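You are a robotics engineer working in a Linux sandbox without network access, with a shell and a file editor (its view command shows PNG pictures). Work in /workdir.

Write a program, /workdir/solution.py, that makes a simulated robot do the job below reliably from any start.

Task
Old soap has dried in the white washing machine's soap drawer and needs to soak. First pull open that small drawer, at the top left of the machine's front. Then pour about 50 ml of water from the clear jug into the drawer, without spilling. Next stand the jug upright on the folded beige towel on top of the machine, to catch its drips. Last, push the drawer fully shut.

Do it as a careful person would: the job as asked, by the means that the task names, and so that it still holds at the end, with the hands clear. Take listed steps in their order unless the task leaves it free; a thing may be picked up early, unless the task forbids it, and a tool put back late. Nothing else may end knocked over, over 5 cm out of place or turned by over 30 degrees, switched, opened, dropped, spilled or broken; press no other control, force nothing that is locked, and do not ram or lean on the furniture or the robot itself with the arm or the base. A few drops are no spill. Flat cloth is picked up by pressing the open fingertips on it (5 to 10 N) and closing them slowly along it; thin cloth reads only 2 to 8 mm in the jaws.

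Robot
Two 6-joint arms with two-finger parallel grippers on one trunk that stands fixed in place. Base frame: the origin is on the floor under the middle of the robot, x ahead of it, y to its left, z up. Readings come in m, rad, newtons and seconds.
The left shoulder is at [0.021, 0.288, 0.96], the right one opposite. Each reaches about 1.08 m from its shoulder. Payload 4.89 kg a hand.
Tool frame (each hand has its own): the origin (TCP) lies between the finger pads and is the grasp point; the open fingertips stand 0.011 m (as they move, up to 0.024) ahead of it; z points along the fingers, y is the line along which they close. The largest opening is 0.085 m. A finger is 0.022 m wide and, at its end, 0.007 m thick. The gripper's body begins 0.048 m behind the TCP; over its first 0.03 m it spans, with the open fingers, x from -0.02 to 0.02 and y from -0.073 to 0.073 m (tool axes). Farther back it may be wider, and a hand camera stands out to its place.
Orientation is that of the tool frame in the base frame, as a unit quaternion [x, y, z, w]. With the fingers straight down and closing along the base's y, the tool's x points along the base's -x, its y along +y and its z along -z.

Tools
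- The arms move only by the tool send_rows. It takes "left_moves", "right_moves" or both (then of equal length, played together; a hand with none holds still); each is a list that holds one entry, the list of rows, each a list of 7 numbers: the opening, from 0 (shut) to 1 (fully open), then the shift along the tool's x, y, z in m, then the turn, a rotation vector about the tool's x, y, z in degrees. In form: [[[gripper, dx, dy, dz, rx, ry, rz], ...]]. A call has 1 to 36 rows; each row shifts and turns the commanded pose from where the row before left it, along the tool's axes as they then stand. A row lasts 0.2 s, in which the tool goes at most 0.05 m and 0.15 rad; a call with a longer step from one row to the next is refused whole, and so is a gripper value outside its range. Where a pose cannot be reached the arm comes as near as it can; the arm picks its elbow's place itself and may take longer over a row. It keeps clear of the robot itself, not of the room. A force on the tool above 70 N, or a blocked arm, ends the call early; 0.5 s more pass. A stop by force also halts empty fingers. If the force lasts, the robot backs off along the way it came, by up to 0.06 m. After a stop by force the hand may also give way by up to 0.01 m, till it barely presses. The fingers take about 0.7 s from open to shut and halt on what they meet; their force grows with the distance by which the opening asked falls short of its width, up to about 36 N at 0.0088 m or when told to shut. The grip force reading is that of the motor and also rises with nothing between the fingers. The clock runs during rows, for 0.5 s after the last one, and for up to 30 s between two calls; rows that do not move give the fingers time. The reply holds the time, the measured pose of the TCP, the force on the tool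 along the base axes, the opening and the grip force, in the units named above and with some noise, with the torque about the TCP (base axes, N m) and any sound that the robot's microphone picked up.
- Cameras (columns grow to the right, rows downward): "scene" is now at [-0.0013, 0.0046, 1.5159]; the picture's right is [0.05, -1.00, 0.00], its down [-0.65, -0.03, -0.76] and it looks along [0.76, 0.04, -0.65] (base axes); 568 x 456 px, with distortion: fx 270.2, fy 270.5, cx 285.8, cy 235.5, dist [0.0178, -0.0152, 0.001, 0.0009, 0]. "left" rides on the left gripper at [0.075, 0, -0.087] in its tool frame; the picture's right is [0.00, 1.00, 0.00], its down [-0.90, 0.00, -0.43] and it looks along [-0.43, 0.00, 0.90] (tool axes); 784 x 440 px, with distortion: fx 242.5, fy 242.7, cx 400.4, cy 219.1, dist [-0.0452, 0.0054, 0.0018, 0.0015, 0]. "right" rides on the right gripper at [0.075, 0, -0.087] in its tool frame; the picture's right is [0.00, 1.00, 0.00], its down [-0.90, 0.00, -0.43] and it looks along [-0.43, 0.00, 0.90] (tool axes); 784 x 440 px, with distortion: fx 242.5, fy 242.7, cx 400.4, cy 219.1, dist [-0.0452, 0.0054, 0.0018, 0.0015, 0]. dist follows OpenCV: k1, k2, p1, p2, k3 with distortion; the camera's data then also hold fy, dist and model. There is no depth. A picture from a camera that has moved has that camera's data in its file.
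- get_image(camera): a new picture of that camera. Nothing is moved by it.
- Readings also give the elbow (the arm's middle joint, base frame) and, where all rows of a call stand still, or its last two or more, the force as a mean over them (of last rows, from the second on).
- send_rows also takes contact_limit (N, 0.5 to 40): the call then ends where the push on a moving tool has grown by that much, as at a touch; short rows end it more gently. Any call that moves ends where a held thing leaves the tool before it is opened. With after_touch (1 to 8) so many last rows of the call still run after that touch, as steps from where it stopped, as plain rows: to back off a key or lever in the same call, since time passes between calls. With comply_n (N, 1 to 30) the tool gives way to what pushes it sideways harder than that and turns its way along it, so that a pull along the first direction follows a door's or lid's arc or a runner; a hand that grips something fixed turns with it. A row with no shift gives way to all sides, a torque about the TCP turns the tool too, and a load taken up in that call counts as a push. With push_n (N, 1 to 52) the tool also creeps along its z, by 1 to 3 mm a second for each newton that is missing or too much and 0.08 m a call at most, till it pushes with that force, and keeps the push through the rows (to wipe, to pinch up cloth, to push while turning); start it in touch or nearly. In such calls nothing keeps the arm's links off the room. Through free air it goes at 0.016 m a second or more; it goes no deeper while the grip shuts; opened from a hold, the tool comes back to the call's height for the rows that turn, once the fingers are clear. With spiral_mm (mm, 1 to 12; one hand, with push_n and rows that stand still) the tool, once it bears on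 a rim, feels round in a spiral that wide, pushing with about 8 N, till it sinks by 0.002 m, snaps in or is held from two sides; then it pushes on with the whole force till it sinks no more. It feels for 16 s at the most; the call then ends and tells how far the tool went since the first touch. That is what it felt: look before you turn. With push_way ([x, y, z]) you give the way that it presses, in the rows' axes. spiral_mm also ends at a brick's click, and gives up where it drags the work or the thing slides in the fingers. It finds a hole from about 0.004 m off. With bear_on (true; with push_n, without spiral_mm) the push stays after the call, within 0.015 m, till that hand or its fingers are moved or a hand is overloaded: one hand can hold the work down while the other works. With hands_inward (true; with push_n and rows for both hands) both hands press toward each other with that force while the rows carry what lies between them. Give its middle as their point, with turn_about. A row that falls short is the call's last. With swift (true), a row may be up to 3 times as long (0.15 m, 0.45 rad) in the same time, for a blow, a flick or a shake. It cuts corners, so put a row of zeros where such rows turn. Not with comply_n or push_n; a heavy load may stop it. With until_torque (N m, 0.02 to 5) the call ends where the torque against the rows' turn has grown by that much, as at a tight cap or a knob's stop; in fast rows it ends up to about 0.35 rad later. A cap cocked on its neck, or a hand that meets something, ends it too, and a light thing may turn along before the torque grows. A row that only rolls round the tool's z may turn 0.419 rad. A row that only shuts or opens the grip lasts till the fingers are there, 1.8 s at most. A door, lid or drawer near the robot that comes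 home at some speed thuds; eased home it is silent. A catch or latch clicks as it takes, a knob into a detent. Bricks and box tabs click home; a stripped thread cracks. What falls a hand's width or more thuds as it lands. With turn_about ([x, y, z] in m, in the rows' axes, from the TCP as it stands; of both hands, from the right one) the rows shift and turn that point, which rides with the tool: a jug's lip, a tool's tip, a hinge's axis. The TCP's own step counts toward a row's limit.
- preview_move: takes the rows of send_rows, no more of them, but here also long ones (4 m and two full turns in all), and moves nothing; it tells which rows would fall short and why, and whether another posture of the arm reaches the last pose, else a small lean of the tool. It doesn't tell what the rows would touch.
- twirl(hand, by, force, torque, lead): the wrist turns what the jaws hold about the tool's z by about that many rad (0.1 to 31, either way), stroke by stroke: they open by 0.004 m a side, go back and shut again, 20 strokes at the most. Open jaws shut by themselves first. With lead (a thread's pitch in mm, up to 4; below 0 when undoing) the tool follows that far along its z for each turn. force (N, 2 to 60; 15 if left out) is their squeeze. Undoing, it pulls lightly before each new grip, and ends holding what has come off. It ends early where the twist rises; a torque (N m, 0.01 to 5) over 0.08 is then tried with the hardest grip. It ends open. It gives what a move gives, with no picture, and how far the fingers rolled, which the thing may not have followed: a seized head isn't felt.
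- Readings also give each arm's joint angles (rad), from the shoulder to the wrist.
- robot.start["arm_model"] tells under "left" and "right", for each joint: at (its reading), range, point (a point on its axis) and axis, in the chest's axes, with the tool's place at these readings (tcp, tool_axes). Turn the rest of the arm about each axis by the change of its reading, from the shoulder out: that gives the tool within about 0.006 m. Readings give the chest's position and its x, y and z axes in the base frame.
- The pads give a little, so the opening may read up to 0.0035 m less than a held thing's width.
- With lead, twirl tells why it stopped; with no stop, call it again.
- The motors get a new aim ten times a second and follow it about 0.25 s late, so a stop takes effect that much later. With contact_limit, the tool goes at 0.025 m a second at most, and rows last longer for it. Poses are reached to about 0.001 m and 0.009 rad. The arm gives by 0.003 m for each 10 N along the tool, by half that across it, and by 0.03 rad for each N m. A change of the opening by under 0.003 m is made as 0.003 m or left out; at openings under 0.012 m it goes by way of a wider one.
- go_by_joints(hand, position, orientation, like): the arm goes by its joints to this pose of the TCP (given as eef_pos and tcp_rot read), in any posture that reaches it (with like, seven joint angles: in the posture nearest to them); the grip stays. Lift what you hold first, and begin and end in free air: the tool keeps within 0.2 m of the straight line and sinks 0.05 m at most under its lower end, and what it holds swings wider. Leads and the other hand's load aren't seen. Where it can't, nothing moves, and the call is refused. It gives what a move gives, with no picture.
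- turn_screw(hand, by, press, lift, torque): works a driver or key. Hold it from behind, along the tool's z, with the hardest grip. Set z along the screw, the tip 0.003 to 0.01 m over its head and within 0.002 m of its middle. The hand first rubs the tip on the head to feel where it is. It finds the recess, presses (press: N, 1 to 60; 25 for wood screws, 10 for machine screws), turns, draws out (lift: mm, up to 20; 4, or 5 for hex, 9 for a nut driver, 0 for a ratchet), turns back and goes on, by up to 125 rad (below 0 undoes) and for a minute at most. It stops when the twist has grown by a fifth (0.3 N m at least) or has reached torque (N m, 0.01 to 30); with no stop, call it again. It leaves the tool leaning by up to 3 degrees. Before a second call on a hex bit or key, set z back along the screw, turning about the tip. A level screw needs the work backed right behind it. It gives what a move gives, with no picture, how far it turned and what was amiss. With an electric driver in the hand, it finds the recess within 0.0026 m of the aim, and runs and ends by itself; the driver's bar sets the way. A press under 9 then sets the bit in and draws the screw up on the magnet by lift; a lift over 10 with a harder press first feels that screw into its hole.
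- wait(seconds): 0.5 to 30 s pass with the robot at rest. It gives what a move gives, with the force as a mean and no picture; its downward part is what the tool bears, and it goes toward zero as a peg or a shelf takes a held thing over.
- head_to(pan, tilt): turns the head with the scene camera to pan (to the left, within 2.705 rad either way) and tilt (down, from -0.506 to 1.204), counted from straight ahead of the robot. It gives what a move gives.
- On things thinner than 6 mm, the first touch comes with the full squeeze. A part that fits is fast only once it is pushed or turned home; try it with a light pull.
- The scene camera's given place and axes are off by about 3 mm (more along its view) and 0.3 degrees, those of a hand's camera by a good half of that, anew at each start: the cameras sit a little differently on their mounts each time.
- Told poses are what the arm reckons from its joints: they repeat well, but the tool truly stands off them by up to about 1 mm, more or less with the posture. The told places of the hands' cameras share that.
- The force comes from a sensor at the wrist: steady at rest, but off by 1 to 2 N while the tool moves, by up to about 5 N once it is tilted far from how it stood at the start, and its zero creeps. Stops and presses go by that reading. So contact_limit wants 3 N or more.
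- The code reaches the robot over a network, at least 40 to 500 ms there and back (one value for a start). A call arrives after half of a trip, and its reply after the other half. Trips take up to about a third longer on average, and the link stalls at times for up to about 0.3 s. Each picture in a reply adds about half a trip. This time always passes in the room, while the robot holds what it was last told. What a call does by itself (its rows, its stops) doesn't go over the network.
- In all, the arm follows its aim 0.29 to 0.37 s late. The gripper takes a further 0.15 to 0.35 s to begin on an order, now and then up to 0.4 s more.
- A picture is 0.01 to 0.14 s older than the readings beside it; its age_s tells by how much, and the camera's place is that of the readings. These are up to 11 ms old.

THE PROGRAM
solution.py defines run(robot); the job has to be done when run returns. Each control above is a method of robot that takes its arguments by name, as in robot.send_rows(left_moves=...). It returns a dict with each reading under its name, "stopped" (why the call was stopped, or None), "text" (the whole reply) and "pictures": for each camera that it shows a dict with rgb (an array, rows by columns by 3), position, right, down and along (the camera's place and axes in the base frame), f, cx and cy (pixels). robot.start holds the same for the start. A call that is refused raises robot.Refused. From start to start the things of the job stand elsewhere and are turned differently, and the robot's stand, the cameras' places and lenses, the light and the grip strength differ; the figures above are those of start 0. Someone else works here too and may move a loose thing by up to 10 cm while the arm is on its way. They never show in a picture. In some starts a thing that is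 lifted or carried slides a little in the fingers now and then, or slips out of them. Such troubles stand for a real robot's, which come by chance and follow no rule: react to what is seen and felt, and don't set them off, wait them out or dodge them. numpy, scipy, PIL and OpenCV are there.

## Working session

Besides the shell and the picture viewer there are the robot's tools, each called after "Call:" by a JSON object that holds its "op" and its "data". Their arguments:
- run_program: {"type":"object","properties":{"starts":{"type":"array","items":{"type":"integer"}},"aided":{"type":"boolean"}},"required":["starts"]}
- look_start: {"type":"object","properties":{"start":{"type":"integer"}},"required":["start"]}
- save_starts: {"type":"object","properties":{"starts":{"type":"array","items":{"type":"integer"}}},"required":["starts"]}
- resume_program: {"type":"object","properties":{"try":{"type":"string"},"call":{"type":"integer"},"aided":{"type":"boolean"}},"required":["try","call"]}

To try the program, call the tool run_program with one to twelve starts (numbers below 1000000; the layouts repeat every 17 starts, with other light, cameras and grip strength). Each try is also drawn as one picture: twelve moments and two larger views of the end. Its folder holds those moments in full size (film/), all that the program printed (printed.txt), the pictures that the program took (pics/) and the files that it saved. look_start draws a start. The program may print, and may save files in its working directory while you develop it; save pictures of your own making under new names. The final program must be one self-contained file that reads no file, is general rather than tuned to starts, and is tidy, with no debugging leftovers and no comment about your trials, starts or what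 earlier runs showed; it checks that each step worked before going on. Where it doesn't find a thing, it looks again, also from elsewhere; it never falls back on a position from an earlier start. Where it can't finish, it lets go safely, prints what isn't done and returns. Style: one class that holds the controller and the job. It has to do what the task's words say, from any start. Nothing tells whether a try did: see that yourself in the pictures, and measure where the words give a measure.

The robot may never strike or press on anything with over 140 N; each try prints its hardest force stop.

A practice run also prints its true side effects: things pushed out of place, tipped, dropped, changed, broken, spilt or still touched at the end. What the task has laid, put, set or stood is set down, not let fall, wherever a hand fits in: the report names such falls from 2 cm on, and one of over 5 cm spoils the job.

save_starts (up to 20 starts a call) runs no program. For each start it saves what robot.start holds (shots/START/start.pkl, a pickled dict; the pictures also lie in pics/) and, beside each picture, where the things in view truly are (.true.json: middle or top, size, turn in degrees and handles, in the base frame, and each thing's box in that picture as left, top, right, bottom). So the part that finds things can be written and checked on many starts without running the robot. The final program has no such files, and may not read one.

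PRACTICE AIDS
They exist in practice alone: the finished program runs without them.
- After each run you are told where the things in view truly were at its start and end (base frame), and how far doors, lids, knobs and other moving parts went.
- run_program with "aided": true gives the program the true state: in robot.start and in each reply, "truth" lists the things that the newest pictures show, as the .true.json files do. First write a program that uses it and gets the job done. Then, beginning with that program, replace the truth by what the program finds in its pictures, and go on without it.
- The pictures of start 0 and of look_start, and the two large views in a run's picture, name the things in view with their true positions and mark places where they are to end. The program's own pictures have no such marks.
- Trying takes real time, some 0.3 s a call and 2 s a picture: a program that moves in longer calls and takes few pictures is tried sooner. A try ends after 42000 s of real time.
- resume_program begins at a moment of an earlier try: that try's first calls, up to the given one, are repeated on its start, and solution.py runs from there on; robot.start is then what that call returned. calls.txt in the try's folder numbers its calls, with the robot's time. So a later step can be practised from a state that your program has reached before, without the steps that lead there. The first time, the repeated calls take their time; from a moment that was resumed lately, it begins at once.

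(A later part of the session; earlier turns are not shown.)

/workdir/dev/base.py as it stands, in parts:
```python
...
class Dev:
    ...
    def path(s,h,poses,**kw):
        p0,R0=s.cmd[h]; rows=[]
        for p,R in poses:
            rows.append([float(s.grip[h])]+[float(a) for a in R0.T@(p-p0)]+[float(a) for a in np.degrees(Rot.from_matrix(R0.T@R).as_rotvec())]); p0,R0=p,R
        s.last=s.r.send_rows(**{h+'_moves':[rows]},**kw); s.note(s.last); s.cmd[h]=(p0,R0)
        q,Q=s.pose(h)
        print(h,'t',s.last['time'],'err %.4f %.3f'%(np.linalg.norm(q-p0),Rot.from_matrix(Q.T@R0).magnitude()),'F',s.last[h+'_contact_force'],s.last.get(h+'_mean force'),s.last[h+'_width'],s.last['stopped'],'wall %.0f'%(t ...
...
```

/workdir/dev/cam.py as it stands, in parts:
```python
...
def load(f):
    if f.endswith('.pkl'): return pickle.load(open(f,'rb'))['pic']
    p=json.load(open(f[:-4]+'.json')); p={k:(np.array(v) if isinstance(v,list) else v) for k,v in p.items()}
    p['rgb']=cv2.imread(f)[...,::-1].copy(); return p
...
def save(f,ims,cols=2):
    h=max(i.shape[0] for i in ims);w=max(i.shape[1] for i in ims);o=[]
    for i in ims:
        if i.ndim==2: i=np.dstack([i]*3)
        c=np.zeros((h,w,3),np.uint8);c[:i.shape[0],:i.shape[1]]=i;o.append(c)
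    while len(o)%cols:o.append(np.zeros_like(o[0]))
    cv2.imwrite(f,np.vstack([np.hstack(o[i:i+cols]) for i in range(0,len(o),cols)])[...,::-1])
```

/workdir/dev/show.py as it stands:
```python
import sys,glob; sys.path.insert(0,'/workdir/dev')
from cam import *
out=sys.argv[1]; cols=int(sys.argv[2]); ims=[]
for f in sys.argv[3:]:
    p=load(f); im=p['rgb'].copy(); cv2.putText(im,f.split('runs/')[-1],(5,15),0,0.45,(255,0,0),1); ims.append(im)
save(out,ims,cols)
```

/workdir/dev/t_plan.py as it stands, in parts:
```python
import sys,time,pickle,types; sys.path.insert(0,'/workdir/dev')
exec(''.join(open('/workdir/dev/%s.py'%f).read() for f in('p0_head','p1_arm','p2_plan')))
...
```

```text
............................................................................................................................................................................................................................................................................................................................................................................................................................................................................................................................................................................................................................................................................................................................................................................................................................................................................................................................................................................................................................................................................................................................................................................................................................................................................................................................................................................................................................................................................................................................................................

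start 29: the program ran to its end; ended at 304 s after 159 calls; force stops 0; side effects: none; picture: runs/013_start29/film.png
truly, at the start (base frame, m): washing machine soap drawer middle [0.837, 0.133, 0.77], slid to 0.0 (shut 0.0, open 0.2); water jug middle [0.955, 0.102, 0.93], turned 64.0 degrees; folded hand towel middle [0.907, -0.181, 0.878], turned -7.0 degrees
truly, at the end (base frame, m): washing machine soap drawer middle [0.837, 0.133, 0.77], slid to -0.0 (shut 0.0, open 0.2); water jug middle [0.876, -0.168, 0.975], turned -16.0 degrees; folded hand towel middle [0.907, -0.181, 0.872], turned -7.0 degrees; microwave door middle [0.327, 0.693, 0.992], turned to 0.0 degrees (shut 0.0, open 100.0); microwave power dial middle [0.559, 0.689, 1.045], turned to 180.0 degrees (shut 0.0, open 180.0); microwave timer dial middle [0.559, 0.689, 0.948], turned to -0.0 degrees (shut 0.0, open 300.0)
truly, parts that move: washing machine soap drawer slides from 0 (shut) to 200 (open) mm: 0 at the start, 0 to 180.7 on the way, -0 at the end; microwave door turns from 0 (shut) to 100 (open) degrees: 0 at the start, 0 to 0 on the way, 0 at the end; microwave power dial turns from 0 (shut) to 180 (open) degrees: 180 at the start, 180 to 180 on the way, 180 at the end; microwave timer dial turns from 0 (shut) to 300 (open) degrees: -0 at the start, -0 to -0 on the way, -0 at the end; washing machine program dial turns from 0 (shut) to 315 (open) degrees: -0 at the start, -0 to -0 on the way, -0 at the end; washing machine power button slides from 0 (shut) to 2 (open) mm: -0 at the start, -0 to -0 on the way, -0 at the end; washing machine door turns from 0 (shut) to 130 (open) degrees: 0 at the start, 0 to 0 on the way, 0 at the end; washing machine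 start button slides from 0 (shut) to 2 (open) mm: -0 at the start, -0 to -0 on the way, -0 at the end
 n21 [0.0027 0.0003 0.8062] F [-4.0, -1.2, 1.6] w 0.0 {'contact_limit': 30} stopped in row 13 (right hand): the force on the tool changed by as mu 
  r t290.5 w9539 n2 [-0.0038 -0.0001  0.8062] F [-0.2, -0.2, 0.0] w 0.0   
  r t294.3 w9610 n21 [0.0029 0.0003 0.806 ] F [-5.8, -1.2, 1.7] w 0.0 {'contact_limit': 40} stopped in row 16 (right hand): the force on the tool changed by as mu 
  r t295.3 w9630 n2 [-0.0035  0.0002  0.806 ] F [-0.6, -0.8, 1.2] w 0.0   
  r t296.6 w9655 n3 [-0.0599 -0.0001  0.8641] F [-0.3, -0.2, 0.5] w 0.0   
  r t298.2 w9689 n5 [-0.1177 -0.0312  1.0242] F [-0.2, -0.6, 0.3] w 0.0853   
 shot 36 viewdrawer right
 OPENING 0.000 -0.0
Not done: shutting the drawer; the drawer does not go home.
> let_go
> put_aside
  l t299.2 w9711 n1 [-0.3248  0.459   1.2831] F [-0.3, -0.5, -0.5] w 0.038   
  r t304.2 w9826 n22 [-0.4489 -0.6351  1.2679] F [0.4, -0.1, 0.0] w 0.0853   
The hands could not be brought clear: the right arm stopped short (out of reach).
 shot 37 run scene
..................................................................................................................................................................................................................................................................................................................................................................................................................................................................................................................................................................................................................................................................................................................................................................................................................................................................................................................................................................................................................................................................................................................................................................................................................................................................................................................................................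..........................................................................................................................................................................................................

start 31: the program ran to its end; ended at 302 s after 142 calls; force stops 0; side effects: none; picture: runs/013_start31/film.png
truly, at the start (base frame, m): washing machine soap drawer middle [0.726, 0.156, 0.77], slid to 0.0 (shut 0.0, open 0.2); water jug middle [0.74, 0.142, 0.93], turned -167.0 degrees; folded hand towel middle [0.805, -0.083, 0.878], turned -172.0 degrees; washing machine power button middle [0.659, -0.184, 0.76], slid to -0.0 (shut 0.0, open 0.002); washing machine start button middle [0.664, -0.288, 0.76], slid to -0.0 (shut 0.0, open 0.002); washing machine program dial middle [0.643, -0.029, 0.776], turned to -0.0 degrees (shut 0.0, open 315.0)
truly, at the end (base frame, m): washing machine soap drawer middle [0.726, 0.156, 0.77], slid to 0.0 (shut 0.0, open 0.2); water jug middle [0.821, -0.08, 0.974], turned -170.0 degrees; folded hand towel middle [0.805, -0.083, 0.872], turned -172.0 degrees; microwave power dial middle [0.478, 0.725, 1.045], turned to 180.0 degrees (shut 0.0, open 180.0); microwave door middle [0.247, 0.741, 0.992], turned to 0.0 degrees (shut 0.0, open 100.0); microwave timer dial middle [0.478, 0.725, 0.948], turned to -0.0 degrees (shut 0.0, open 300.0); aired towel middle [0.721, 0.756, 1.188], its own corners [[0.73, 0.623, 1.076], [0.726, 0.885, 1.079], [0.716, 0.88, 1.081], [0.724, 0.628, 1.084]], 7% lying open
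truly, parts that move: washing machine soap drawer slides from 0 (shut) to 200 (open) mm: 0 at the start, 0 to 180.2 on the way, 0 at the end; washing machine power button slides from 0 (shut) to 2 (open) mm: -0 at the start, -0 to -0 on the way, -0 at the end; washing machine start button slides from 0 (shut) to 2 (open) mm: -0 at the start, -0 to -0 on the way, -0 at the end; washing machine program dial turns from 0 (shut) to 315 (open) degrees: -0 at the start, -0 to -0 on the way, -0 at the end; microwave power dial turns from 0 (shut) to 180 (open) degrees: 180 at the start, 180 to 180 on the way, 180 at the end; microwave door turns from 0 (shut) to 100 (open) degrees: 0 at the start, 0 to 0 on the way, 0 at the end; microwave timer dial turns from 0 (shut) to 300 (open) degrees: -0 at the start, -0 to -0 on the way, -0 at the end; washing machine door turns from 0 (shut) to 130 (open) degrees: 0 at the start, 0 to 0 on the way, 0 at the end
261 n2 [-0.0041  0.0001  0.8062] F [2.5, -0.7, -0.8] w 0.0   
  r t283.1 w9343 n21 [ 0.0028 -0.0002  0.8061] F [-3.1, -2.0, -0.1] w 0.0 {'contact_limit': 30} stopped in row 15 (right hand): the force on the tool changed by as mu 
  r t284.5 w9373 n2 [-0.0042 -0.0001  0.8062] F [1.7, -1.4, -0.5] w 0.0   
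  r t288.7 w9462 n21 [ 0.0025 -0.      0.8062] F [-2.2, -1.4, 1.9] w 0.0 {'contact_limit': 40} stopped in row 17 (right hand): the force on the tool changed by as mu 
  r t290.1 w9489 n2 [-0.0037  0.0003  0.8062] F [2.0, -1.7, -0.1] w 0.0   
  r t291.8 w9521 n3 [-0.06   -0.0004  0.865 ] F [1.8, -1.3, 0.3] w 0.0   
  r t293.8 w9559 n5 [-0.1166 -0.0315  1.0249] F [1.7, -0.5, -0.3] w 0.0851   
 shot 31 viewdrawer right
 OPENING 0.000 0.0
Not done: shutting the drawer; the drawer does not go home.
> let_go
> put_aside
  l t295.5 w9593 n1 [-0.241   0.4072  1.28  ] F [-0.1, 0.6, 0.8] w 0.0851   
  r t300.9 w9692 n22 [-0.3009 -0.6941  1.2704] F [1.1, -0.1, 0.4] w 0.0851   
 shot 32 run scene
............................................................................................................................................................................................................................................................................................................................................................................................................................................................................................................................................................................................................................................................................................................................................................................................................................................................................................................................................................................................................................................................................................................................................................................................................................................................................................................................................................................................................................................................................................................................................................
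```

```bash
cd /workdir/runs; for n in 19 20 21 22 23 25 27 28 29 31; do echo "== $n"; grep -E "^< gauge|^> tip|Poured|after_slip|fetch|Not done" 013_start$n/printed.txt | tr '\n' ';'; echo; grep -A4 "^> tip" 013_start$n/printed.txt | grep -v "shot\|^> tip" | cut -c1-170; done
```

```text
== 19
< gauge 529.3752981096749;> tip 0 58.9 64.0;< gauge 488.7315109919715;Poured about 41 ml.;
  r t93.1 w259 n18 [-0.0556  0.1249  0.934 ] F [-0.7, 0.2, -7.0] w 0.0047   
 HOLD score 0.62 level 0.0677 (469 ml) z 0.1326 tilt 49.2 change [ 1.2  1.3 -0. ] foot [-0.0556  0.1896  0.806 ] true tilt 49
  r t101.3 w1076 n34 [-0.0565  0.0499  1.0023] F [-0.3, 0.4, -6.4] w 0.0044   
== 20
< gauge 548.8105787719309;> tip 0 58.1 63.2;< gauge 464.1280235738405;Poured about 85 ml.;Not done: shutting the drawer; the drawer does not go home.;
  r t121.0 w348 n18 [-0.0577  0.1219  0.9321] F [-0.8, 1.2, -4.9] w 0.0056   
 HOLD score 0.61 level 0.0810 (571 ml) z 0.1362 tilt 49.0 change [-1.2  0.3 -0. ] foot [-0.0542  0.1898  0.8041] true tilt 49
  r t130.1 w1131 n34 [-0.0574  0.0486  1.0066] F [-0.1, 0.9, -6.0] w 0.0056   
== 21
< gauge 568.3910076453535;> tip 0 57.3 62.4;< gauge 523.5329965151211;Poured about 45 ml.;
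  r t91.3 w300 n18 [-0.0562  0.1234  0.936 ] F [-0.8, 1.0, -6.2] w 0.0051   
 HOLD score 0.52 level 0.0828 (586 ml) z 0.1376 tilt 48.5 change [-0.5  3.2 -0. ] foot [-0.0499  0.1918  0.806 ] true tilt 49
  r t99.6 w1169 n34 [-0.0566  0.0477  1.0079] F [0.7, 0.0, -6.1] w 0.0051   
== 22
< gauge 428.7081005631783;> tip 0 63.1 68.2;< gauge 387.7422165323263;Poured about 41 ml.;
  r t108.8 w272 n18 [-0.0569  0.1138  0.9343] F [1.5, 1.7, -4.8] w 0.0054   
 HOLD score 0.52 level 0.0549 (371 ml) z 0.1401 tilt 54.7 change [ 0.5 -0.1  0. ] foot [-0.0584  0.1972  0.8107] true tilt 55
  r t117.8 w971 n34 [-0.0575  0.0486  1.01  ] F [0.9, 0.9, -5.7] w 0.0054   
== 23
< gauge 465.80807735169077;> tip 0 61.5 66.6;< gauge 425.572132438095;Poured about 40 ml.;
  r t100.8 w259 n18 [-0.0552  0.1163  0.9325] F [2.4, -3.0, -6.7] w 0.0065   
 HOLD score 0.53 level 0.0667 (461 ml) z 0.1383 tilt 53.1 change [-0.2  0.8 -0. ] foot [-0.0538  0.1963  0.8096] true tilt 53
  r t109.1 w962 n34 [-0.056   0.0456  1.0075] F [-1.1, 0.5, -6.6] w 0.0065   
== 25
< gauge 517.4884834407133;> tip 0 59.4 64.5;< gauge 480.35935184856976;> tip 0 60.9 65.0;< gauge 454.5054109563484;Poured about 63 ml.;
  r t87.7 w235 n18 [-0.0562  0.122   0.9348] F [-2.6, -0.9, -6.5] w 0.0049   
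 HOLD score 0.61 level 0.0739 (516 ml) z 0.1353 tilt 48.7 change [-2.4  1.6 -0. ] foot [-0.0537  0.1886  0.8054] true tilt 49
  r t95.7 w985 n34 [-0.0559  0.049   1.0059] F [-0.3, -0.3, -5.5] w 0.0049   
--
  r t109.9 w2015 n18 [-0.0558  0.1191  0.9361] F [-1.9, -0.7, -6.3] w 0.0046   
 HOLD score 0.63 level 0.0705 (490 ml) z 0.1364 tilt 48.4 change [-3.2  3.2 -0. ] foot [-0.0531  0.1856  0.8055] true tilt 49
  r t117.9 w3005 n34 [-0.055   0.0498  1.0069] F [-0.3, -0.1, -5.2] w 0.0049   
== 27
< gauge 537.9543194615063;> tip 0 58.6 63.6;< gauge 499.8723041314458;> tip 0 60.1 64.1;< gauge 480.43583419991165;Poured about 58 ml.;
  r t107.8 w269 n18 [-0.0567  0.1203  0.9334] F [-3.1, -1.7, -7.6] w 0.0059   
 HOLD score 0.57 level 0.0700 (486 ml) z 0.1372 tilt 48.8 change [ 1.4  1.1 -0. ] foot [-0.0558  0.1892  0.8048] true tilt 49
  r t116.5 w1018 n34 [-0.0559  0.0472  1.0075] F [-1.0, -0.6, -6.1] w 0.0053   
--
  r t134.8 w2297 n18 [-0.0565  0.1188  0.9328] F [-2.5, -1.5, -7.2] w 0.0053   
 HOLD score 0.56 level 0.0637 (438 ml) z 0.1384 tilt 51.5 change [0.6 0.2 0. ] foot [-0.0567  0.1943  0.8069] true tilt 52
  r t143.5 w3431 n34 [-0.0558  0.0477  1.0085] F [-1.2, -0.8, -5.9] w 0.0048   
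== 28
< gauge 501.78129850260603;> tip 0 60.1 65.1;< gauge 459.0696002192552;Poured about 43 ml.;Not done: shutting the drawer; the drawer does not go home.;
  r t89.1 w238 n18 [-0.0569  0.1188  0.9344] F [1.7, -2.9, -5.4] w 0.0068   
 HOLD score 0.53 level 0.1118 (816 ml) z 0.1382 tilt 50.8 change [ 1.   0.7 -0. ] foot [-0.0564  0.1926  0.8069] true tilt 51
  r t97.1 w1014 n34 [-0.0567  0.0478  1.0083] F [0.5, -0.6, -6.4] w 0.0065   
== 29
> fetch;< gauge 579.1291093546778;> tip 0 56.8 61.9;< gauge 543.1851350156903;> tip 0 58.3 62.5;< gauge 528.0191362228691;Poured about 51 ml.;Not done: shutting the drawer; the drawer does not go home.;
  r t139.4 w480 n18 [-0.0546  0.1203  0.9346] F [0.8, -0.4, -7.0] w 0.0056   
 HOLD score 0.53 level 0.0923 (660 ml) z 0.1402 tilt 48.3 change [ 0.4  0.3 -0. ] foot [-0.0567  0.1885  0.8051] true tilt 49
  r t147.3 w1289 n34 [-0.0556  0.0497  1.0068] F [-0.6, -0.1, -6.3] w 0.0056   
--
  r t158.1 w2150 n18 [-0.0556  0.1161  0.9318] F [1.2, 0.1, -6.4] w 0.0056   
 HOLD score 0.55 level 0.0765 (537 ml) z 0.1401 tilt 51.7 change [-1.3 -0.3  0. ] foot [-0.0551  0.1921  0.8065] true tilt 52
  r t166.1 w3201 n34 [-0.0559  0.0502  1.0065] F [0.3, -0.2, -6.3] w 0.0056   
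== 31
> after_slip;< gauge 601.590917812102;> tip 0 55.8 61.0;< gauge 556.8196007152148;Poured about 45 ml.;Not done: shutting the drawer; the drawer does not go home.;
  r t130.2 w430 n18 [-0.0566  0.1252  0.9369] F [1.3, -0.4, -6.7] w 0.0059   
 HOLD score 0.65 level 0.0870 (619 ml) z 0.1342 tilt 47.3 change [-0.5 -0.1 -0. ] foot [-0.0564  0.1884  0.8092] true tilt 47
  r t138.8 w1276 n34 [-0.057   0.0471  1.0025] F [1.1, 0.1, -7.2] w 0.0059   
```

```bash
cd /workdir/runs; cut -c1-190 013_start26/printed.txt | tail -52
```

```text
  r t49.1 w108 n4 [-0.1141 -0.0302  1.0281] F [1.3, -0.5, 0.0] w 0.0852   
 shot 5 viewdrawer right
 OPENING 0.182 0.1811
> bring_over_drawer
> find_jug
  r t51.8 w114 n9 [ 0.1945 -0.0367  1.098 ] F [0.2, 0.4, -0.8] w 0.0852   
 shot 6 lookat right
 JUG 0.79 [0.2263 0.0008 0.8519] err [-0.0025 -0.004   0.0019]
  r t54.5 w121 n8 [0.17   0.0026 1.0976] F [1.0, -0.4, 0.9] w 0.0852   
 shot 7 lookat right
 JUG 0.77 [0.2235 0.004  0.8522] err [-0.005  -0.0005  0.0022]
> take
  r t57.0 w127 n6 [0.1644 0.0255 1.0564] F [0.4, -0.6, -0.5] w 0.0384   
 shot 8 jugstillthere right
 JUG 0.84 [0.2256 0.0015 0.853 ] err [-0.0032 -0.0032  0.003 ]
  r t58.2 w132 n1 [0.1705 0.0266 1.043 ] F [0.3, 0.4, -0.4] w 0.0384   
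  r t61.3 w138 n2 [0.1902 0.0417 0.9876] F [0.5, 0.0, 0.8] w 0.0384 {'contact_limit': 3.5}  
 shot 9 jugstillthere right
 JUG 0.68 [0.2255 0.0019 0.8531] err [-0.0032 -0.0028  0.0031]
  r t62.5 w142 n1 [0.1899 0.0418 0.9875] F [0.5, 0.0, 0.6] w 0.0384   
  weight -0.73 (-0.73) grip 0.0
  r t65.9 w150 n5 [0.1899 0.0415 0.9877] F [1.0, -0.7, 1.5] w 0.0072   
  r t67.8 w155 n4 [0.1899 0.0424 1.0051] F [0.6, 0.0, -7.2] w 0.0072   
  weight 7.01 (7.74) grip 23.1
 shot 10 checkhold right
 HOLD score 0.54 level 0.1164 (853 ml) z 0.1338 tilt 0.5 change [ 0.3 -0.5  0. ] foot [0.2219 0.0016 0.8713] true tilt 1
< take True
  r t80.2 w191 n17 [-0.0569  0.0464  1.0039] F [1.6, -0.1, -6.2] w 0.006 {'contact_limit': 3.5}  
  weight 6.34 (7.07) grip 23.0
 shot 11 checkhold right
 HOLD score 0.65 level 0.0789 (555 ml) z 0.1423 tilt 11.8 change [-8.5  8.2  0.5] foot [-0.0312  0.0079  0.8594] true tilt 12
  r t85.0 w206 n5 [-0.0564  0.0484  1.0127] F [0.7, -0.3, -6.1] w 0.006 {'contact_limit': 3.5}  
  weight 5.88 (6.61) grip 22.8
 shot 12 checkhold right
 HOLD score 0.51 level 0.0805 (568 ml) z 0.1435 tilt 2.7 change [ 2.  -1.9  0. ] foot [-0.0621 -0.0068  0.87  ] true tilt 0
< bring_over_drawer 0
> gauge
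 shot 13 gauge right
 HOLD score 0.49 level 0.0807 (569 ml) z 0.1431 tilt 2.8 change [-0.4 -0.4 -0. ] foot [-0.0626 -0.006   0.87  ] true tilt 0
 shot 14 gauge right
 HOLD score 0.49 level 0.0804 (567 ml) z 0.1435 tilt 2.6 change [ 0.3  0.4 -0. ] foot [-0.0619 -0.0068  0.87  ] true tilt 0
 shot 15 gauge right
 HOLD score 0.50 level 0.0808 (570 ml) z 0.1433 tilt 2.8 change [-0.2 -0.4 -0. ] foot [-0.0626 -0.0063  0.8699] true tilt 0
< gauge 568.7449579648742
> tip 0 57.3 62.4
  r t96.9 w263 n18 [-0.0574  0.1173  0.9577] F [-0.8, 1.6, 24.7] w 0.0304   
Not done: pouring the water, standing the jug on the towel, shutting the drawer; the right arm stopped short (out of reach).
> let_go
> put_aside
The hands could not be brought clear: there is no clear way for the jug.
 shot 16 run scene
..............................................................................................................................................................................................
```

View /workdir/runs/013_start26/film.png

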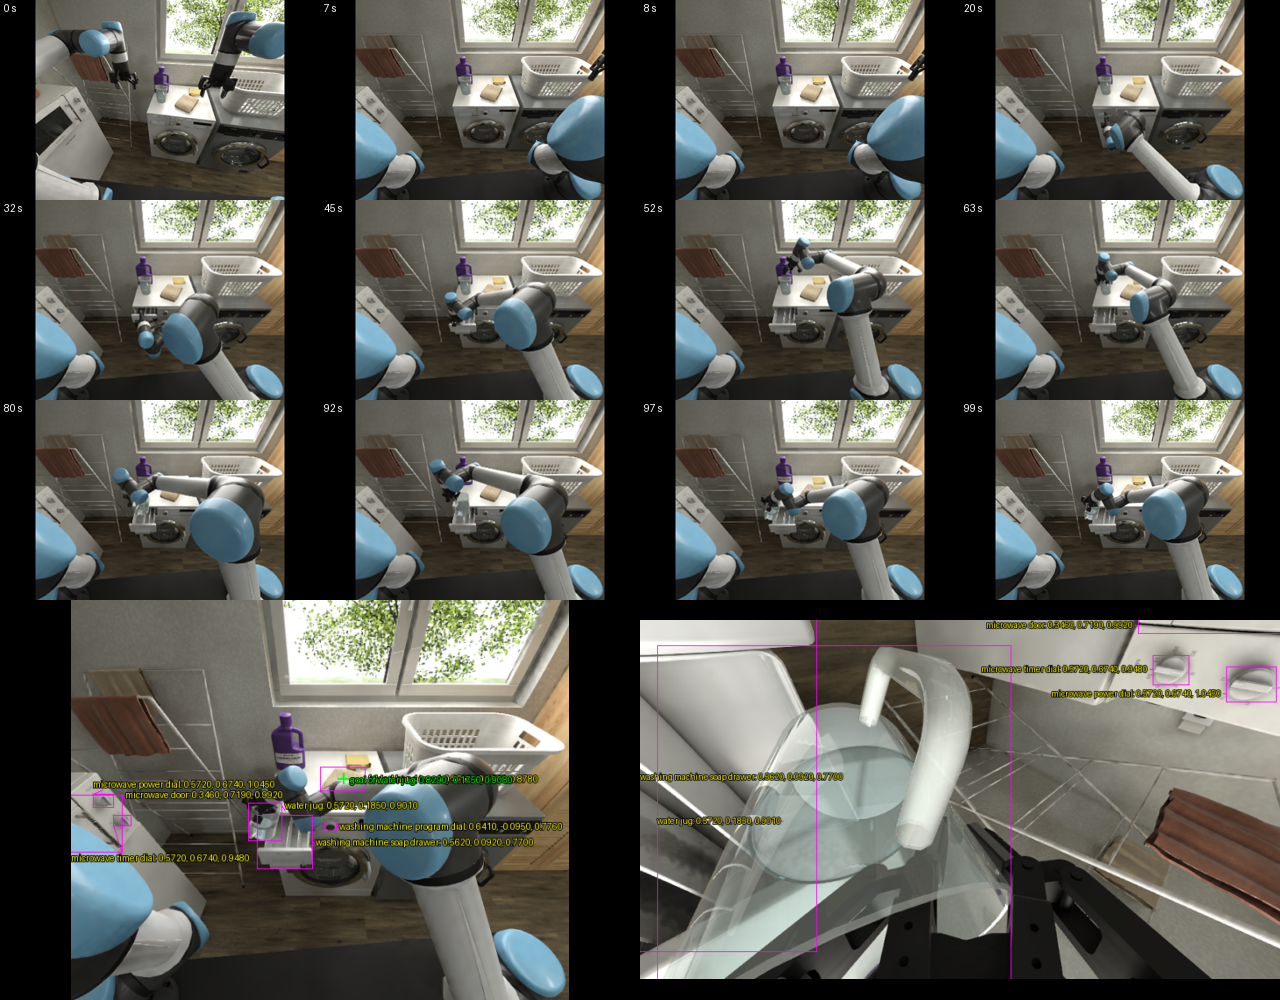

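```bash
cd /workdir/runs; ls 013_start26 013_start26/film 013_start26/pics | head -80; tail -5 013_start26/calls.txt | cut -c1-400; python3 - <<'E'
import pickle,glob
d=pickle.load(open(sorted(glob.glob('013_start26/shot_16*'))[0],'rb'))
print(d['truth']['water jug']); print(d['state']['text']); print(d['hold'])
E
for n in 19 20 21 22 23 25 26 27 28 29 31; do echo "$n $(grep -o 'grip [0-9.]*' 013_start$n/printed.txt | sort -k2 -n | tail -1)  $(grep HOLD 013_start$n/printed.txt | sed 's/.* z \(0\.[0-9]*\).*/\1/' | tr '\n' ' ')"; done
```

```text
013_start26:
calls.txt
film
film.png
pics
printed.txt
shot_01_findmachine_scene.pkl
shot_02_viewsoftop_scene.pkl
shot_03_viewdrawer_right.pkl
shot_04_viewdrawer_right.pkl
shot_05_viewdrawer_right.pkl
shot_06_lookat_right.pkl
shot_07_lookat_right.pkl
shot_08_jugstillthere_right.pkl
shot_09_jugstillthere_right.pkl
shot_10_checkhold_right.pkl
shot_11_checkhold_right.pkl
shot_12_checkhold_right.pkl
shot_13_gauge_right.pkl
shot_14_gauge_right.pkl
shot_15_gauge_right.pkl
shot_16_run_scene.pkl
solution.py

013_start26/film:
00_0s.png
01_7s.png
02_8s.png
03_20s.png
04_32s.png
05_45s.png
06_52s.png
07_63s.png
08_80s.png
09_92s.png
10_97s.png
11_99s.png

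013_start26/pics:
000_left.json
000_left.png
000_right.json
000_right.png
000_scene.json
000_scene.png
005_scene.json
005_scene.png
006_scene.json
006_scene.png
009_right.json
009_right.png
021_right.json
021_right.png
031_right.json
031_right.png
034_right.json
034_right.png
036_right.json
036_right.png
039_right.json
039_right.png
042_right.json
042_right.png
050_right.json
050_right.png
054_right.json
054_right.png
058_right.json
058_right.png
060_right.json
060_right.png
062_right.json
062_right.png
065_right.json
065_right.png
068_scene.json
068_scene.png
49 90.0 s get_image
50 91.8 s wait
51 91.9 s get_image
52 96.9 s send_rows
53 98.9 s get_image
{'name': 'water jug', 'centre': [0.572, 0.185, 0.901], 'size': [0.155, 0.107, 0.16], 'yaw': -28.0, 'tilt': 14, 'foot_top_z': [0.803, 0.998]}
time: 96.9
left_eef_pos: [0.3589, 0.5496, 1.2803]
left_tcp_rot: [0.001, 1.0, 0.0, 0.0]
left_contact_force: [-0.3, -0.1, 0.3]
left_moment: [0.02, -0.03, 0.0]
left_width: 0.0852
left_grasp_force: 0.1
left_joint angles: [-0.833, -0.379, 0.0, 1.508, 1.131, 1.571, -0.833]
left_elbow: [-0.041, 0.2991, 1.3549]
right_eef_pos: [0.5934, 0.2095, 0.9577]
right_tcp_rot: [0.07, 0.92, 0.351, 0.159]
right_contact_force: [-0.8, 1.6, 24.7]
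right_moment: [-0.83, 0.28, -0.04]
right_width: 0.0304
right_grasp_force: 15.0
right_joint angles: [0.609, 0.651, 0.0, 1.569, 2.957, 1.25, 0.885]
right_elbow: [0.267, -0.2671, 1.2978]
right joints allow a turn about the tool's z of: [2.094, -3.84]
chest position: [-0.0005, 0.0, 0.96]
chest axes: [[1.0, 0.0, 0.0005], [0.0, 1.0, 0.0], [-0.0005, 0.0, 1.0]]
head pan, tilt: [-0.079, 0.75]
[[ 0.89043397  0.33934914 -0.30326474  0.01613554]
 [ 0.35535304 -0.93472861 -0.00257508 -0.04849921]
 [-0.28434408 -0.10547311 -0.95290286  0.14329201]
 [ 0.          0.          0.          1.        ]]
19 grip 18.7  0.1341 0.1327 0.1329 0.1327 0.1329 0.1326 0.1332 0.1332 0.1333 0.1355 
20 grip 20.1  0.1343 0.1333 0.1305 0.1334 0.1334 0.1353 0.1355 0.1355 0.1362 0.1349 0.1348 0.1348 0.1343 
21 grip 35.0  0.1362 0.1355 0.1355 0.1356 0.1355 0.1376 0.1379 0.1379 0.1380 0.1393 
22 grip 30.9  0.1394 0.1392 0.1392 0.1394 0.1392 0.1401 0.1396 0.1395 0.1396 0.1383 
23 grip 35.2  0.1379 0.1370 0.1373 0.1373 0.1373 0.1373 0.1383 0.1380 0.1380 0.1380 0.1364 0.1362 
25 grip 25.8  0.1352 0.1350 0.1351 0.1351 0.1350 0.1353 0.1360 0.1360 0.1361 0.1372 0.1364 0.1367 0.1368 0.1366 0.1384 0.1378 
26 grip 23.1  0.1338 0.1423 0.1435 0.1431 0.1435 0.1433 
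27 grip 39.3  0.1379 0.1370 0.1370 0.1370 0.1370 0.1372 0.1371 0.1370 0.1371 0.1369 0.1384 0.1372 0.1370 0.1371 0.1351 
28 grip 42.0  0.1371 0.1374 0.1374 0.1374 0.1374 0.1382 0.1364 0.1365 0.1365 0.1363 
29 grip 43.3  0.1396 0.1392 0.1396 0.1404 0.1397 0.1396 0.1397 0.1402 0.1415 0.1415 0.1415 0.1401 0.1427 0.1427 0.1429 0.1383 
31 grip 24.7  0.1342 0.1342 0.1348 0.1348 0.1348 0.1348 0.1342 0.1349 0.1350 0.1349 0.1396 
```

```bash
cd /workdir/runs; for n in 20 31 27; do echo "=== $n"; sed -n '/^> take/,/^< bring_over/p' 013_start$n/printed.txt | grep -v " shot " | cut -c1-175; done
```

```text
=== 20
> take
  r t68.3 w148 n6 [0.1019 0.0486 1.0599] F [0.1, 0.2, 0.2] w 0.0389   
 JUG 0.81 [0.1516 0.0146 0.8527] err [-0.0004  0.0013  0.0027]
  r t70.6 w153 n1 [0.1063 0.0509 1.0456] F [-0.5, 1.0, 0.2] w 0.0389   
  r t74.1 w160 n2 [0.1189 0.0582 0.9876] F [-1.1, 0.5, 0.7] w 0.0389 {'contact_limit': 3.5}  
 JUG 0.80 [0.1517 0.0147 0.8531] err [-0.0003  0.0014  0.0031]
  r t76.5 w166 n1 [0.1189 0.0581 0.9876] F [-1.0, 0.9, 0.6] w 0.0389   
  weight -0.60 (-0.60) grip 0.1
  r t80.8 w177 n5 [0.119  0.0579 0.9877] F [-0.4, -1.2, 0.3] w 0.0056   
  r t82.7 w185 n4 [0.1189 0.0583 1.0049] F [-0.6, 0.0, -7.6] w 0.0059   
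  weight 6.91 (7.51) grip 19.2
 HOLD score 0.67 level 0.0770 (541 ml) z 0.1343 tilt 1.1 change [ 1.1 -0.4 -0. ] foot [0.1503 0.0195 0.8697] true tilt 1
< take True
  r t93.8 w220 n12 [-0.0578  0.0483  1.0047] F [0.5, 0.2, -7.3] w 0.0059 {'contact_limit': 3.5}  
  weight 7.07 (7.67) grip 19.4
 HOLD score 0.54 level 0.0786 (553 ml) z 0.1333 tilt 1.9 change [-0.7 -1.8  0. ] foot [-0.0572 -0.0035  0.8708] true tilt 0
  r t98.3 w234 n2 [-0.0576  0.048   1.0036] F [-0.1, 0.4, -6.5] w 0.0059 {'contact_limit': 3.5}  
  weight 6.58 (7.18) grip 20.1
 HOLD score 0.49 level 0.0759 (532 ml) z 0.1305 tilt 0.1 change [-0.  -0.1 -0. ] foot [-0.057  -0.0043  0.8728] true tilt 2
< bring_over_drawer 0
=== 31
> take
  r t62.6 w139 n3 [0.0645 0.0296 1.0588] F [1.1, -0.7, -0.3] w 0.0389   
 JUG 0.79 [ 0.0924 -0.0227  0.8543] err [-0.0024  0.0002  0.0043]
  r t64.5 w144 n1 [0.0688 0.0291 1.0439] F [0.6, -0.5, 0.9] w 0.0389   
  r t68.0 w150 n2 [0.083  0.0301 0.9858] F [1.0, 0.3, 0.0] w 0.0389 {'contact_limit': 3.5}  
 JUG 0.69 [ 0.0935 -0.0233  0.8526] err [-0.0013 -0.0003  0.0026]
  r t69.8 w155 n1 [0.084  0.0304 0.9856] F [1.2, -0.1, 0.4] w 0.0389   
  weight -0.40 (-0.40) grip 0.1
  r t73.9 w164 n5 [0.0841 0.0304 0.9856] F [1.7, -1.2, 0.9] w 0.0043   
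  r t75.8 w169 n4 [0.0842 0.0305 1.004 ] F [1.0, -1.0, -7.6] w 0.0043   
  weight 7.59 (7.99) grip 22.8
 HOLD score 0.66 level 0.0848 (601 ml) z 0.1342 tilt 0.8 change [-0.8  0.2  0. ] foot [ 0.0929 -0.0206  0.8714] true tilt 1
< take True
  r t80.3 w195 n12 [0.0653 0.0295 1.0061] F [-0.5, -0.1, 0.9] w 0.0076 {'contact_limit': 3.5} stopped in row 3 (right hand): the force on the tool changed by as muc 
  weight -1.66 (-1.26) grip 23.8
> after_slip
  r t84.0 w211 n5 [0.0655 0.0296 1.0046] F [0.7, -0.1, 0.0] w 0.038   
  r t85.8 w215 n4 [0.0477 0.0268 1.0771] F [0.3, -0.6, 0.3] w 0.038   
> put_aside
> find_jug
  r t87.9 w220 n5 [ 0.0564 -0.0386  1.1025] F [1.0, -0.7, 0.2] w 0.0851   
 JUG 0.85 [ 0.0746 -0.0221  0.8514] err [-0.0004 -0.0022  0.0014]
  r t91.1 w228 n8 [ 0.048  -0.0191  1.1028] F [1.6, -0.9, -0.3] w 0.0851   
 JUG 0.71 [ 0.0762 -0.0215  0.8486] err [ 0.0012 -0.0015 -0.0014]
> take
  r t94.2 w236 n2 [0.0547 0.0322 1.0579] F [0.7, -0.2, 0.0] w 0.0383   
 JUG 0.73 [ 0.0746 -0.0197  0.8519] err [-0.0005  0.0002  0.0019]
  r t96.1 w241 n1 [0.0572 0.034  1.0437] F [1.1, -1.3, 0.3] w 0.0383   
  r t99.5 w248 n2 [0.072  0.0326 0.9852] F [0.8, -1.2, 0.5] w 0.0383 {'contact_limit': 3.5}  
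 JUG 0.68 [ 0.0742 -0.0202  0.8527] err [-0.0009 -0.0004  0.0027]
  r t101.3 w254 n1 [0.072  0.0326 0.9855] F [0.8, -1.0, 0.7] w 0.0383   
  weight -0.54 (-0.14) grip 0.0
  r t105.2 w263 n5 [0.0718 0.0323 0.9855] F [0.3, -1.8, 0.4] w 0.0059   
  r t107.2 w270 n4 [0.0715 0.0331 1.0032] F [1.4, -1.0, -8.1] w 0.0059   
  weight 7.87 (8.41) grip 24.4
 HOLD score 0.74 level 0.0845 (599 ml) z 0.1342 tilt 0.4 change [-0.4  0.2  0. ] foot [ 0.0747 -0.0185  0.8711] true tilt 1
< take True
  r t115.8 w299 n9 [-0.0564  0.0449  1.0026] F [1.0, -0.8, -7.6] w 0.0059 {'contact_limit': 3.5}  
  weight 7.79 (8.33) grip 24.7
 HOLD score 0.56 level 0.0849 (602 ml) z 0.1348 tilt 0.3 change [0.  0.3 0. ] foot [-0.0568 -0.0057  0.8694] true tilt 0
< bring_over_drawer 0
=== 27
> take
  r t64.6 w143 n3 [ 0.2084 -0.0636  1.0556] F [-0.7, -1.4, -0.8] w 0.0387   
 JUG 0.75 [ 0.2586 -0.0997  0.8498] err [-0.0001 -0.0015 -0.0002]
  r t66.6 w148 n1 [ 0.2128 -0.061   1.0426] F [-1.7, -1.7, 0.1] w 0.0387   
  r t69.9 w155 n2 [ 0.2351 -0.0514  0.9873] F [-1.8, -1.4, 0.1] w 0.0387 {'contact_limit': 3.5}  
 JUG 0.69 [ 0.258  -0.0994  0.8499] err [-0.0008 -0.0012 -0.0001]
  r t71.8 w159 n1 [ 0.2351 -0.0514  0.9873] F [-1.6, -1.9, 0.4] w 0.0387   
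  weight -0.34 (-0.34) grip 0.1
  r t75.7 w168 n5 [ 0.2351 -0.0515  0.9873] F [-1.0, -1.8, 0.6] w 0.0064   
  r t77.4 w173 n4 [ 0.235  -0.0502  1.0055] F [-1.4, -1.4, -7.3] w 0.0064   
  weight 7.17 (7.51) grip 39.0
 HOLD score 0.55 level 0.0537 (362 ml) z 0.1379 tilt 1.2 change [ 1.   0.8 -0. ] foot [ 0.2621 -0.0975  0.8682] true tilt 1
< take True
  r t93.2 w217 n21 [-0.0564  0.0466  1.0077] F [-0.5, -0.8, -6.9] w 0.0059 {'contact_limit': 3.5}  
  weight 6.81 (7.15) grip 39.3
 HOLD score 0.61 level 0.0767 (538 ml) z 0.1370 tilt 2.5 change [-1.5  2.   0. ] foot [-0.0529 -0.0043  0.8709] true tilt 2
< bring_over_drawer 0
```

```bash
cd /workdir; python3 dev/show.py /tmp/a.png 2 runs/013_start26/pics/050_right.png runs/013_start26/pics/054_right.png runs/013_start26/pics/058_right.png runs/013_start26/pics/065_right.png
```

```text
(no output)
```

View /tmp/a.png

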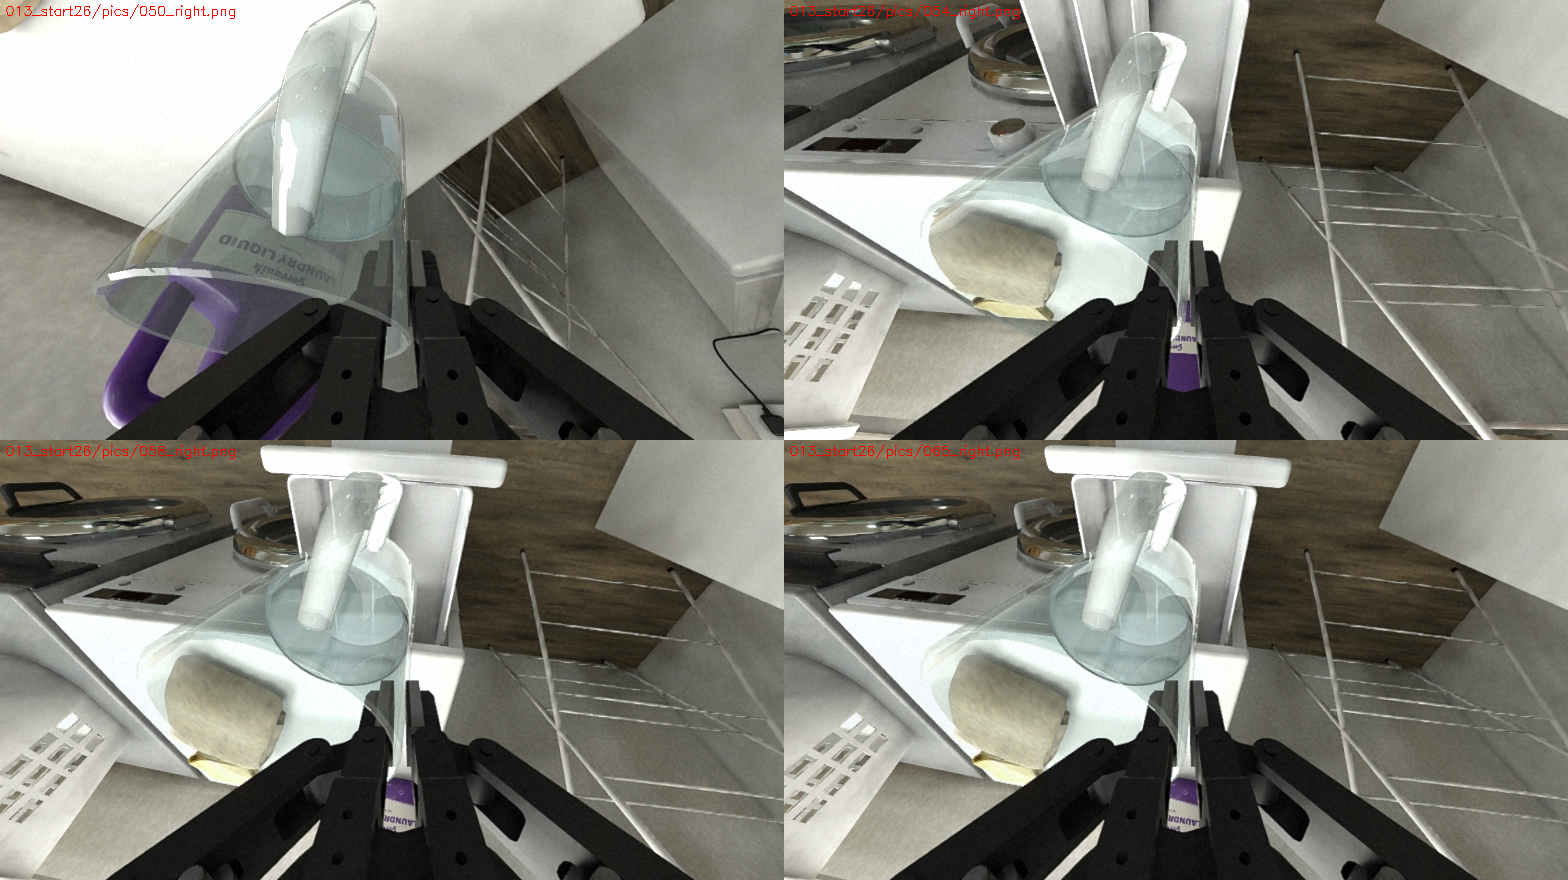

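```bash
cd /workdir/runs; for n in 19 20; do echo "=== $n"; sed -n '/^< bring_over/,/^> stands_on/p' 013_start$n/printed.txt | cut -c1-175; ls 013_start$n/film | tr '\n' ' '; done
```

```text
=== 19
< bring_over_drawer 0
> gauge
 shot 12 gauge right
 HOLD score 0.56 level 0.0756 (530 ml) z 0.1329 tilt 0.4 change [ 0.1 -0.   0. ] foot [-0.0568 -0.0061  0.8716] true tilt 0
 shot 13 gauge right
 HOLD score 0.56 level 0.0756 (529 ml) z 0.1327 tilt 0.4 change [-0.1  0.   0. ] foot [-0.0568 -0.006   0.8717] true tilt 0
 shot 14 gauge right
 HOLD score 0.56 level 0.0755 (529 ml) z 0.1329 tilt 0.4 change [0.1 0.  0. ] foot [-0.0568 -0.0062  0.8716] true tilt 0
< gauge 529.3752981096749
> tip 0 58.9 64.0
  r t93.1 w259 n18 [-0.0556  0.1249  0.934 ] F [-0.7, 0.2, -7.0] w 0.0047   
 shot 15 tip right
 HOLD score 0.62 level 0.0677 (469 ml) z 0.1326 tilt 49.2 change [ 1.2  1.3 -0. ] foot [-0.0556  0.1896  0.806 ] true tilt 49
  r t101.3 w1076 n34 [-0.0565  0.0499  1.0023] F [-0.3, 0.4, -6.4] w 0.0044   
  weight 6.35 (6.11) grip 18.4
> gauge
 shot 16 gauge right
 HOLD score 0.58 level 0.0703 (489 ml) z 0.1332 tilt 1.9 change [-0.6  0.5  0. ] foot [-0.0579 -0.      0.8677] true tilt 2
 shot 17 gauge right
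 HOLD score 0.57 level 0.0703 (489 ml) z 0.1332 tilt 1.9 change [ 0. -0.  0.] foot [-0.0579 -0.0001  0.8677] true tilt 2
 shot 18 gauge right
 HOLD score 0.57 level 0.0703 (489 ml) z 0.1333 tilt 1.9 change [0. 0. 0.] foot [-0.0579 -0.0001  0.8677] true tilt 2
< gauge 488.7315109919715
Poured about 41 ml.
> hover_over_towel
  r t130.3 w3129 n35 [ 0.1983 -0.3433  1.0535] F [-0.6, 0.0, -6.5] w 0.0044 {'contact_limit': 3.5}  
  weight 6.61 (6.37) grip 17.6
 shot 19 checkhold right
 HOLD score 0.45 level 0.0696 (484 ml) z 0.1355 tilt 0.6 change [ 0.3  0.5 -0. ] foot [ 0.196  -0.3979  0.9213] true tilt 0
 shot 20 hoverovertowel scene
 TOWEL True (array([ 0.1926, -0.3971,  0.85  ]), array([-0.0089, -0.    ]))
< hover_over_towel True
> set_down
  weight 6.63 (6.39) grip 17.7
  r t136.1 w3518 n19 [ 0.1979 -0.3435  1.0409] F [-0.2, 0.3, -5.4] w 0.0044 {'contact_limit': 3} stopped in row 7 (right hand): the force on the tool changed by as muc 
  weight 5.84 (5.60) grip 17.7
  r t138.2 w3657 n1 [ 0.1977 -0.3431  1.0408] F [1.1, 1.0, -1.1] w 0.0044   
  weight 0.57 (0.33) grip 17.8
  r t142.1 w3915 n5 [ 0.1977 -0.3432  1.0406] F [-0.8, -0.1, -0.2] w 0.038   
  r t143.7 w4015 n4 [ 0.1808 -0.3412  1.1119] F [-0.7, 0.0, -0.2] w 0.038   
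> stands_on_towel
00_0s.png 01_8s.png 02_25s.png 03_38s.png 04_58s.png 05_68s.png 06_93s.png 07_108s.png 08_142s.png 09_154s.png 10_190s.png 11_190s.png === 20
< bring_over_drawer 0
> gauge
 shot 13 gauge right
 HOLD score 0.49 level 0.0764 (536 ml) z 0.1334 tilt 3.2 change [-0.9  3.2  0. ] foot [-0.0596 -0.0075  0.8721] true tilt 2
 shot 14 gauge right
 HOLD score 0.49 level 0.0764 (536 ml) z 0.1334 tilt 3.2 change [ 0.  0. -0.] foot [-0.0597 -0.0075  0.872 ] true tilt 2
 shot 15 gauge right
 HOLD score 0.49 level 0.0780 (548 ml) z 0.1353 tilt 2.3 change [ 0.9 -0.8  0. ] foot [-0.058  -0.0064  0.8689] true tilt 2
 shot 16 gauge right
 HOLD score 0.49 level 0.0782 (549 ml) z 0.1355 tilt 2.4 change [-0.3  0.1 -0. ] foot [-0.0581 -0.0065  0.8691] true tilt 2
 shot 17 gauge right
 HOLD score 0.49 level 0.0781 (549 ml) z 0.1355 tilt 2.4 change [ 0.  0. -0.] foot [-0.0582 -0.0065  0.8691] true tilt 2
< gauge 548.8105787719309
> tip 0 58.1 63.2
  r t121.0 w348 n18 [-0.0577  0.1219  0.9321] F [-0.8, 1.2, -4.9] w 0.0056   
 shot 18 tip right
 HOLD score 0.61 level 0.0810 (571 ml) z 0.1362 tilt 49.0 change [-1.2  0.3 -0. ] foot [-0.0542  0.1898  0.8041] true tilt 49
  r t130.1 w1131 n34 [-0.0574  0.0486  1.0066] F [-0.1, 0.9, -6.0] w 0.0056   
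  weight 6.21 (6.81) grip 18.5
> gauge
 shot 19 gauge right
 HOLD score 0.53 level 0.0672 (465 ml) z 0.1349 tilt 2.8 change [-2.  -2.3 -0. ] foot [-0.0468 -0.0031  0.8713] true tilt 1
 shot 20 gauge right
 HOLD score 0.53 level 0.0670 (463 ml) z 0.1348 tilt 2.8 change [-0.1 -0.  -0. ] foot [-0.0468 -0.0033  0.8714] true tilt 1
 shot 21 gauge right
 HOLD score 0.53 level 0.0670 (464 ml) z 0.1348 tilt 2.8 change [ 0.1 -0.   0. ] foot [-0.0467 -0.003   0.8713] true tilt 1
< gauge 464.1280235738405
Poured about 85 ml.
> hover_over_towel
  r t159.1 w3078 n30 [ 0.1557 -0.275   1.0582] F [0.0, 1.0, -6.1] w 0.0059 {'contact_limit': 3.5}  
  weight 6.66 (7.26) grip 19.4
 shot 22 checkhold right
 HOLD score 0.57 level 0.0721 (502 ml) z 0.1343 tilt 2.9 change [ 1.6  2.5 -0. ] foot [ 0.1488 -0.3255  0.9235] true tilt 3
 shot 23 hoverovertowel scene
 TOWEL True (array([ 0.1682, -0.3266,  0.85  ]), array([-0.0065, -0.0013]))
< hover_over_towel True
> set_down
  weight 6.65 (7.25) grip 19.5
  r t167.4 w3595 n20 [ 0.1556 -0.2742  1.0458] F [-0.6, 0.0, -5.1] w 0.0056 {'contact_limit': 3} stopped in row 8 (right hand): the force on the tool changed by as muc 
  weight 5.46 (6.06) grip 19.5
  r t170.3 w3778 n1 [ 0.1556 -0.2737  1.0457] F [-1.4, 1.2, -1.0] w 0.0059   
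  weight 0.62 (1.22) grip 19.2
  r t173.1 w3949 n1 [ 0.1547 -0.2744  1.0449] F [-1.9, 2.2, -0.7] w 0.0056   
  weight 0.94 (1.54) grip 18.7
  r t176.1 w4113 n1 [ 0.154  -0.274   1.0426] F [-0.1, 1.7, -4.1] w 0.0056   
  weight 1.92 (2.52) grip 19.8
  r t179.0 w4293 n1 [ 0.1545 -0.2744  1.0409] F [-3.1, 1.8, 1.3] w 0.0056   
  weight 1.01 (1.61) grip 19.3
  r t181.9 w4466 n1 [ 0.155  -0.2745  1.0377] F [-0.7, 1.8, -2.9] w 0.0056   
  weight 0.76 (1.36) grip 19.3
  r t184.9 w4653 n1 [ 0.1545 -0.2738  1.0369] F [-0.4, 0.6, -4.1] w 0.0056   
  weight 0.14 (0.74) grip 19.0
  r t189.4 w4934 n5 [ 0.1553 -0.2739  1.0359] F [-0.3, 0.2, 0.1] w 0.038   
  r t191.3 w5053 n4 [ 0.1408 -0.2719  1.1072] F [0.0, 0.5, -1.4] w 0.038   
> stands_on_towel
00_0s.png 01_10s.png 02_34s.png 03_55s.png 04_74s.png 05_106s.png 06_130s.png 07_172s.png 08_204s.png 09_235s.png 10_294s.png 11_320s.png 
```

```bash
cd /workdir; cat > dev/showp.py <<'E'
import sys,glob,pickle; sys.path.insert(0,'/workdir/dev')
from cam import *
out=sys.argv[1]; cols=int(sys.argv[2]); ims=[]
for a in sys.argv[3:]:
    r,n=a.split(':'); f=glob.glob('/workdir/runs/%s/shot_%02d_*.pkl'%(r.replace('_','_start'),int(n)))[0]
    im=pickle.load(open(f,'rb'))['pic']['rgb'].copy(); cv2.putText(im,a,(5,15),0,0.5,(255,0,0),1); ims.append(im)
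save(out,ims,cols)
E
ls runs/013_start19/*.pkl runs/013_start20/*.pkl | sed 's/.*shot_//' | tr '\n' ' '; python3 dev/showp.py /tmp/a.png 2 013_19:14 013_19:15 013_20:17 013_20:20
```

```text
01_findmachine_scene.pkl 02_viewsoftop_scene.pkl 03_viewdrawer_right.pkl 04_viewdrawer_right.pkl 05_viewdrawer_right.pkl 06_lookat_right.pkl 07_lookat_right.pkl 08_jugstillthere_right.pkl 09_jugstillthere_right.pkl 10_checkhold_right.pkl 11_checkhold_right.pkl 12_gauge_right.pkl 13_gauge_right.pkl 14_gauge_right.pkl 15_tip_right.pkl 16_gauge_right.pkl 17_gauge_right.pkl 18_gauge_right.pkl 19_checkhold_right.pkl 20_hoverovertowel_scene.pkl 21_lookat_right.pkl 22_lookat_right.pkl 23_standsontowel_scene.pkl 24_viewdrawer_right.pkl 25_run_scene.pkl 01_findmachine_scene.pkl 02_viewsoftop_scene.pkl 03_viewdrawer_right.pkl 04_viewdrawer_right.pkl 05_viewdrawer_right.pkl 06_lookat_right.pkl 07_lookat_right.pkl 08_jugstillthere_right.pkl 09_jugstillthere_right.pkl 10_checkhold_right.pkl 11_checkhold_right.pkl 12_checkhold_right.pkl 13_gauge_right.pkl 14_gauge_right.pkl 15_gauge_right.pkl 16_gauge_right.pkl 17_gauge_right.pkl 18_tip_right.pkl 19_gauge_right.pkl 20_gauge_right.pkl 21_gauge_right.pkl 22_checkhold_right.pkl 23_hoverovertowel_scene.pkl 24_lookat_right.pkl 25_lookat_right.pkl 26_standsontowel_scene.pkl 27_viewdrawer_right.pkl 28_viewdrawer_right.pkl 29_viewdrawer_right.pkl 30_run_scene.pkl 
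```

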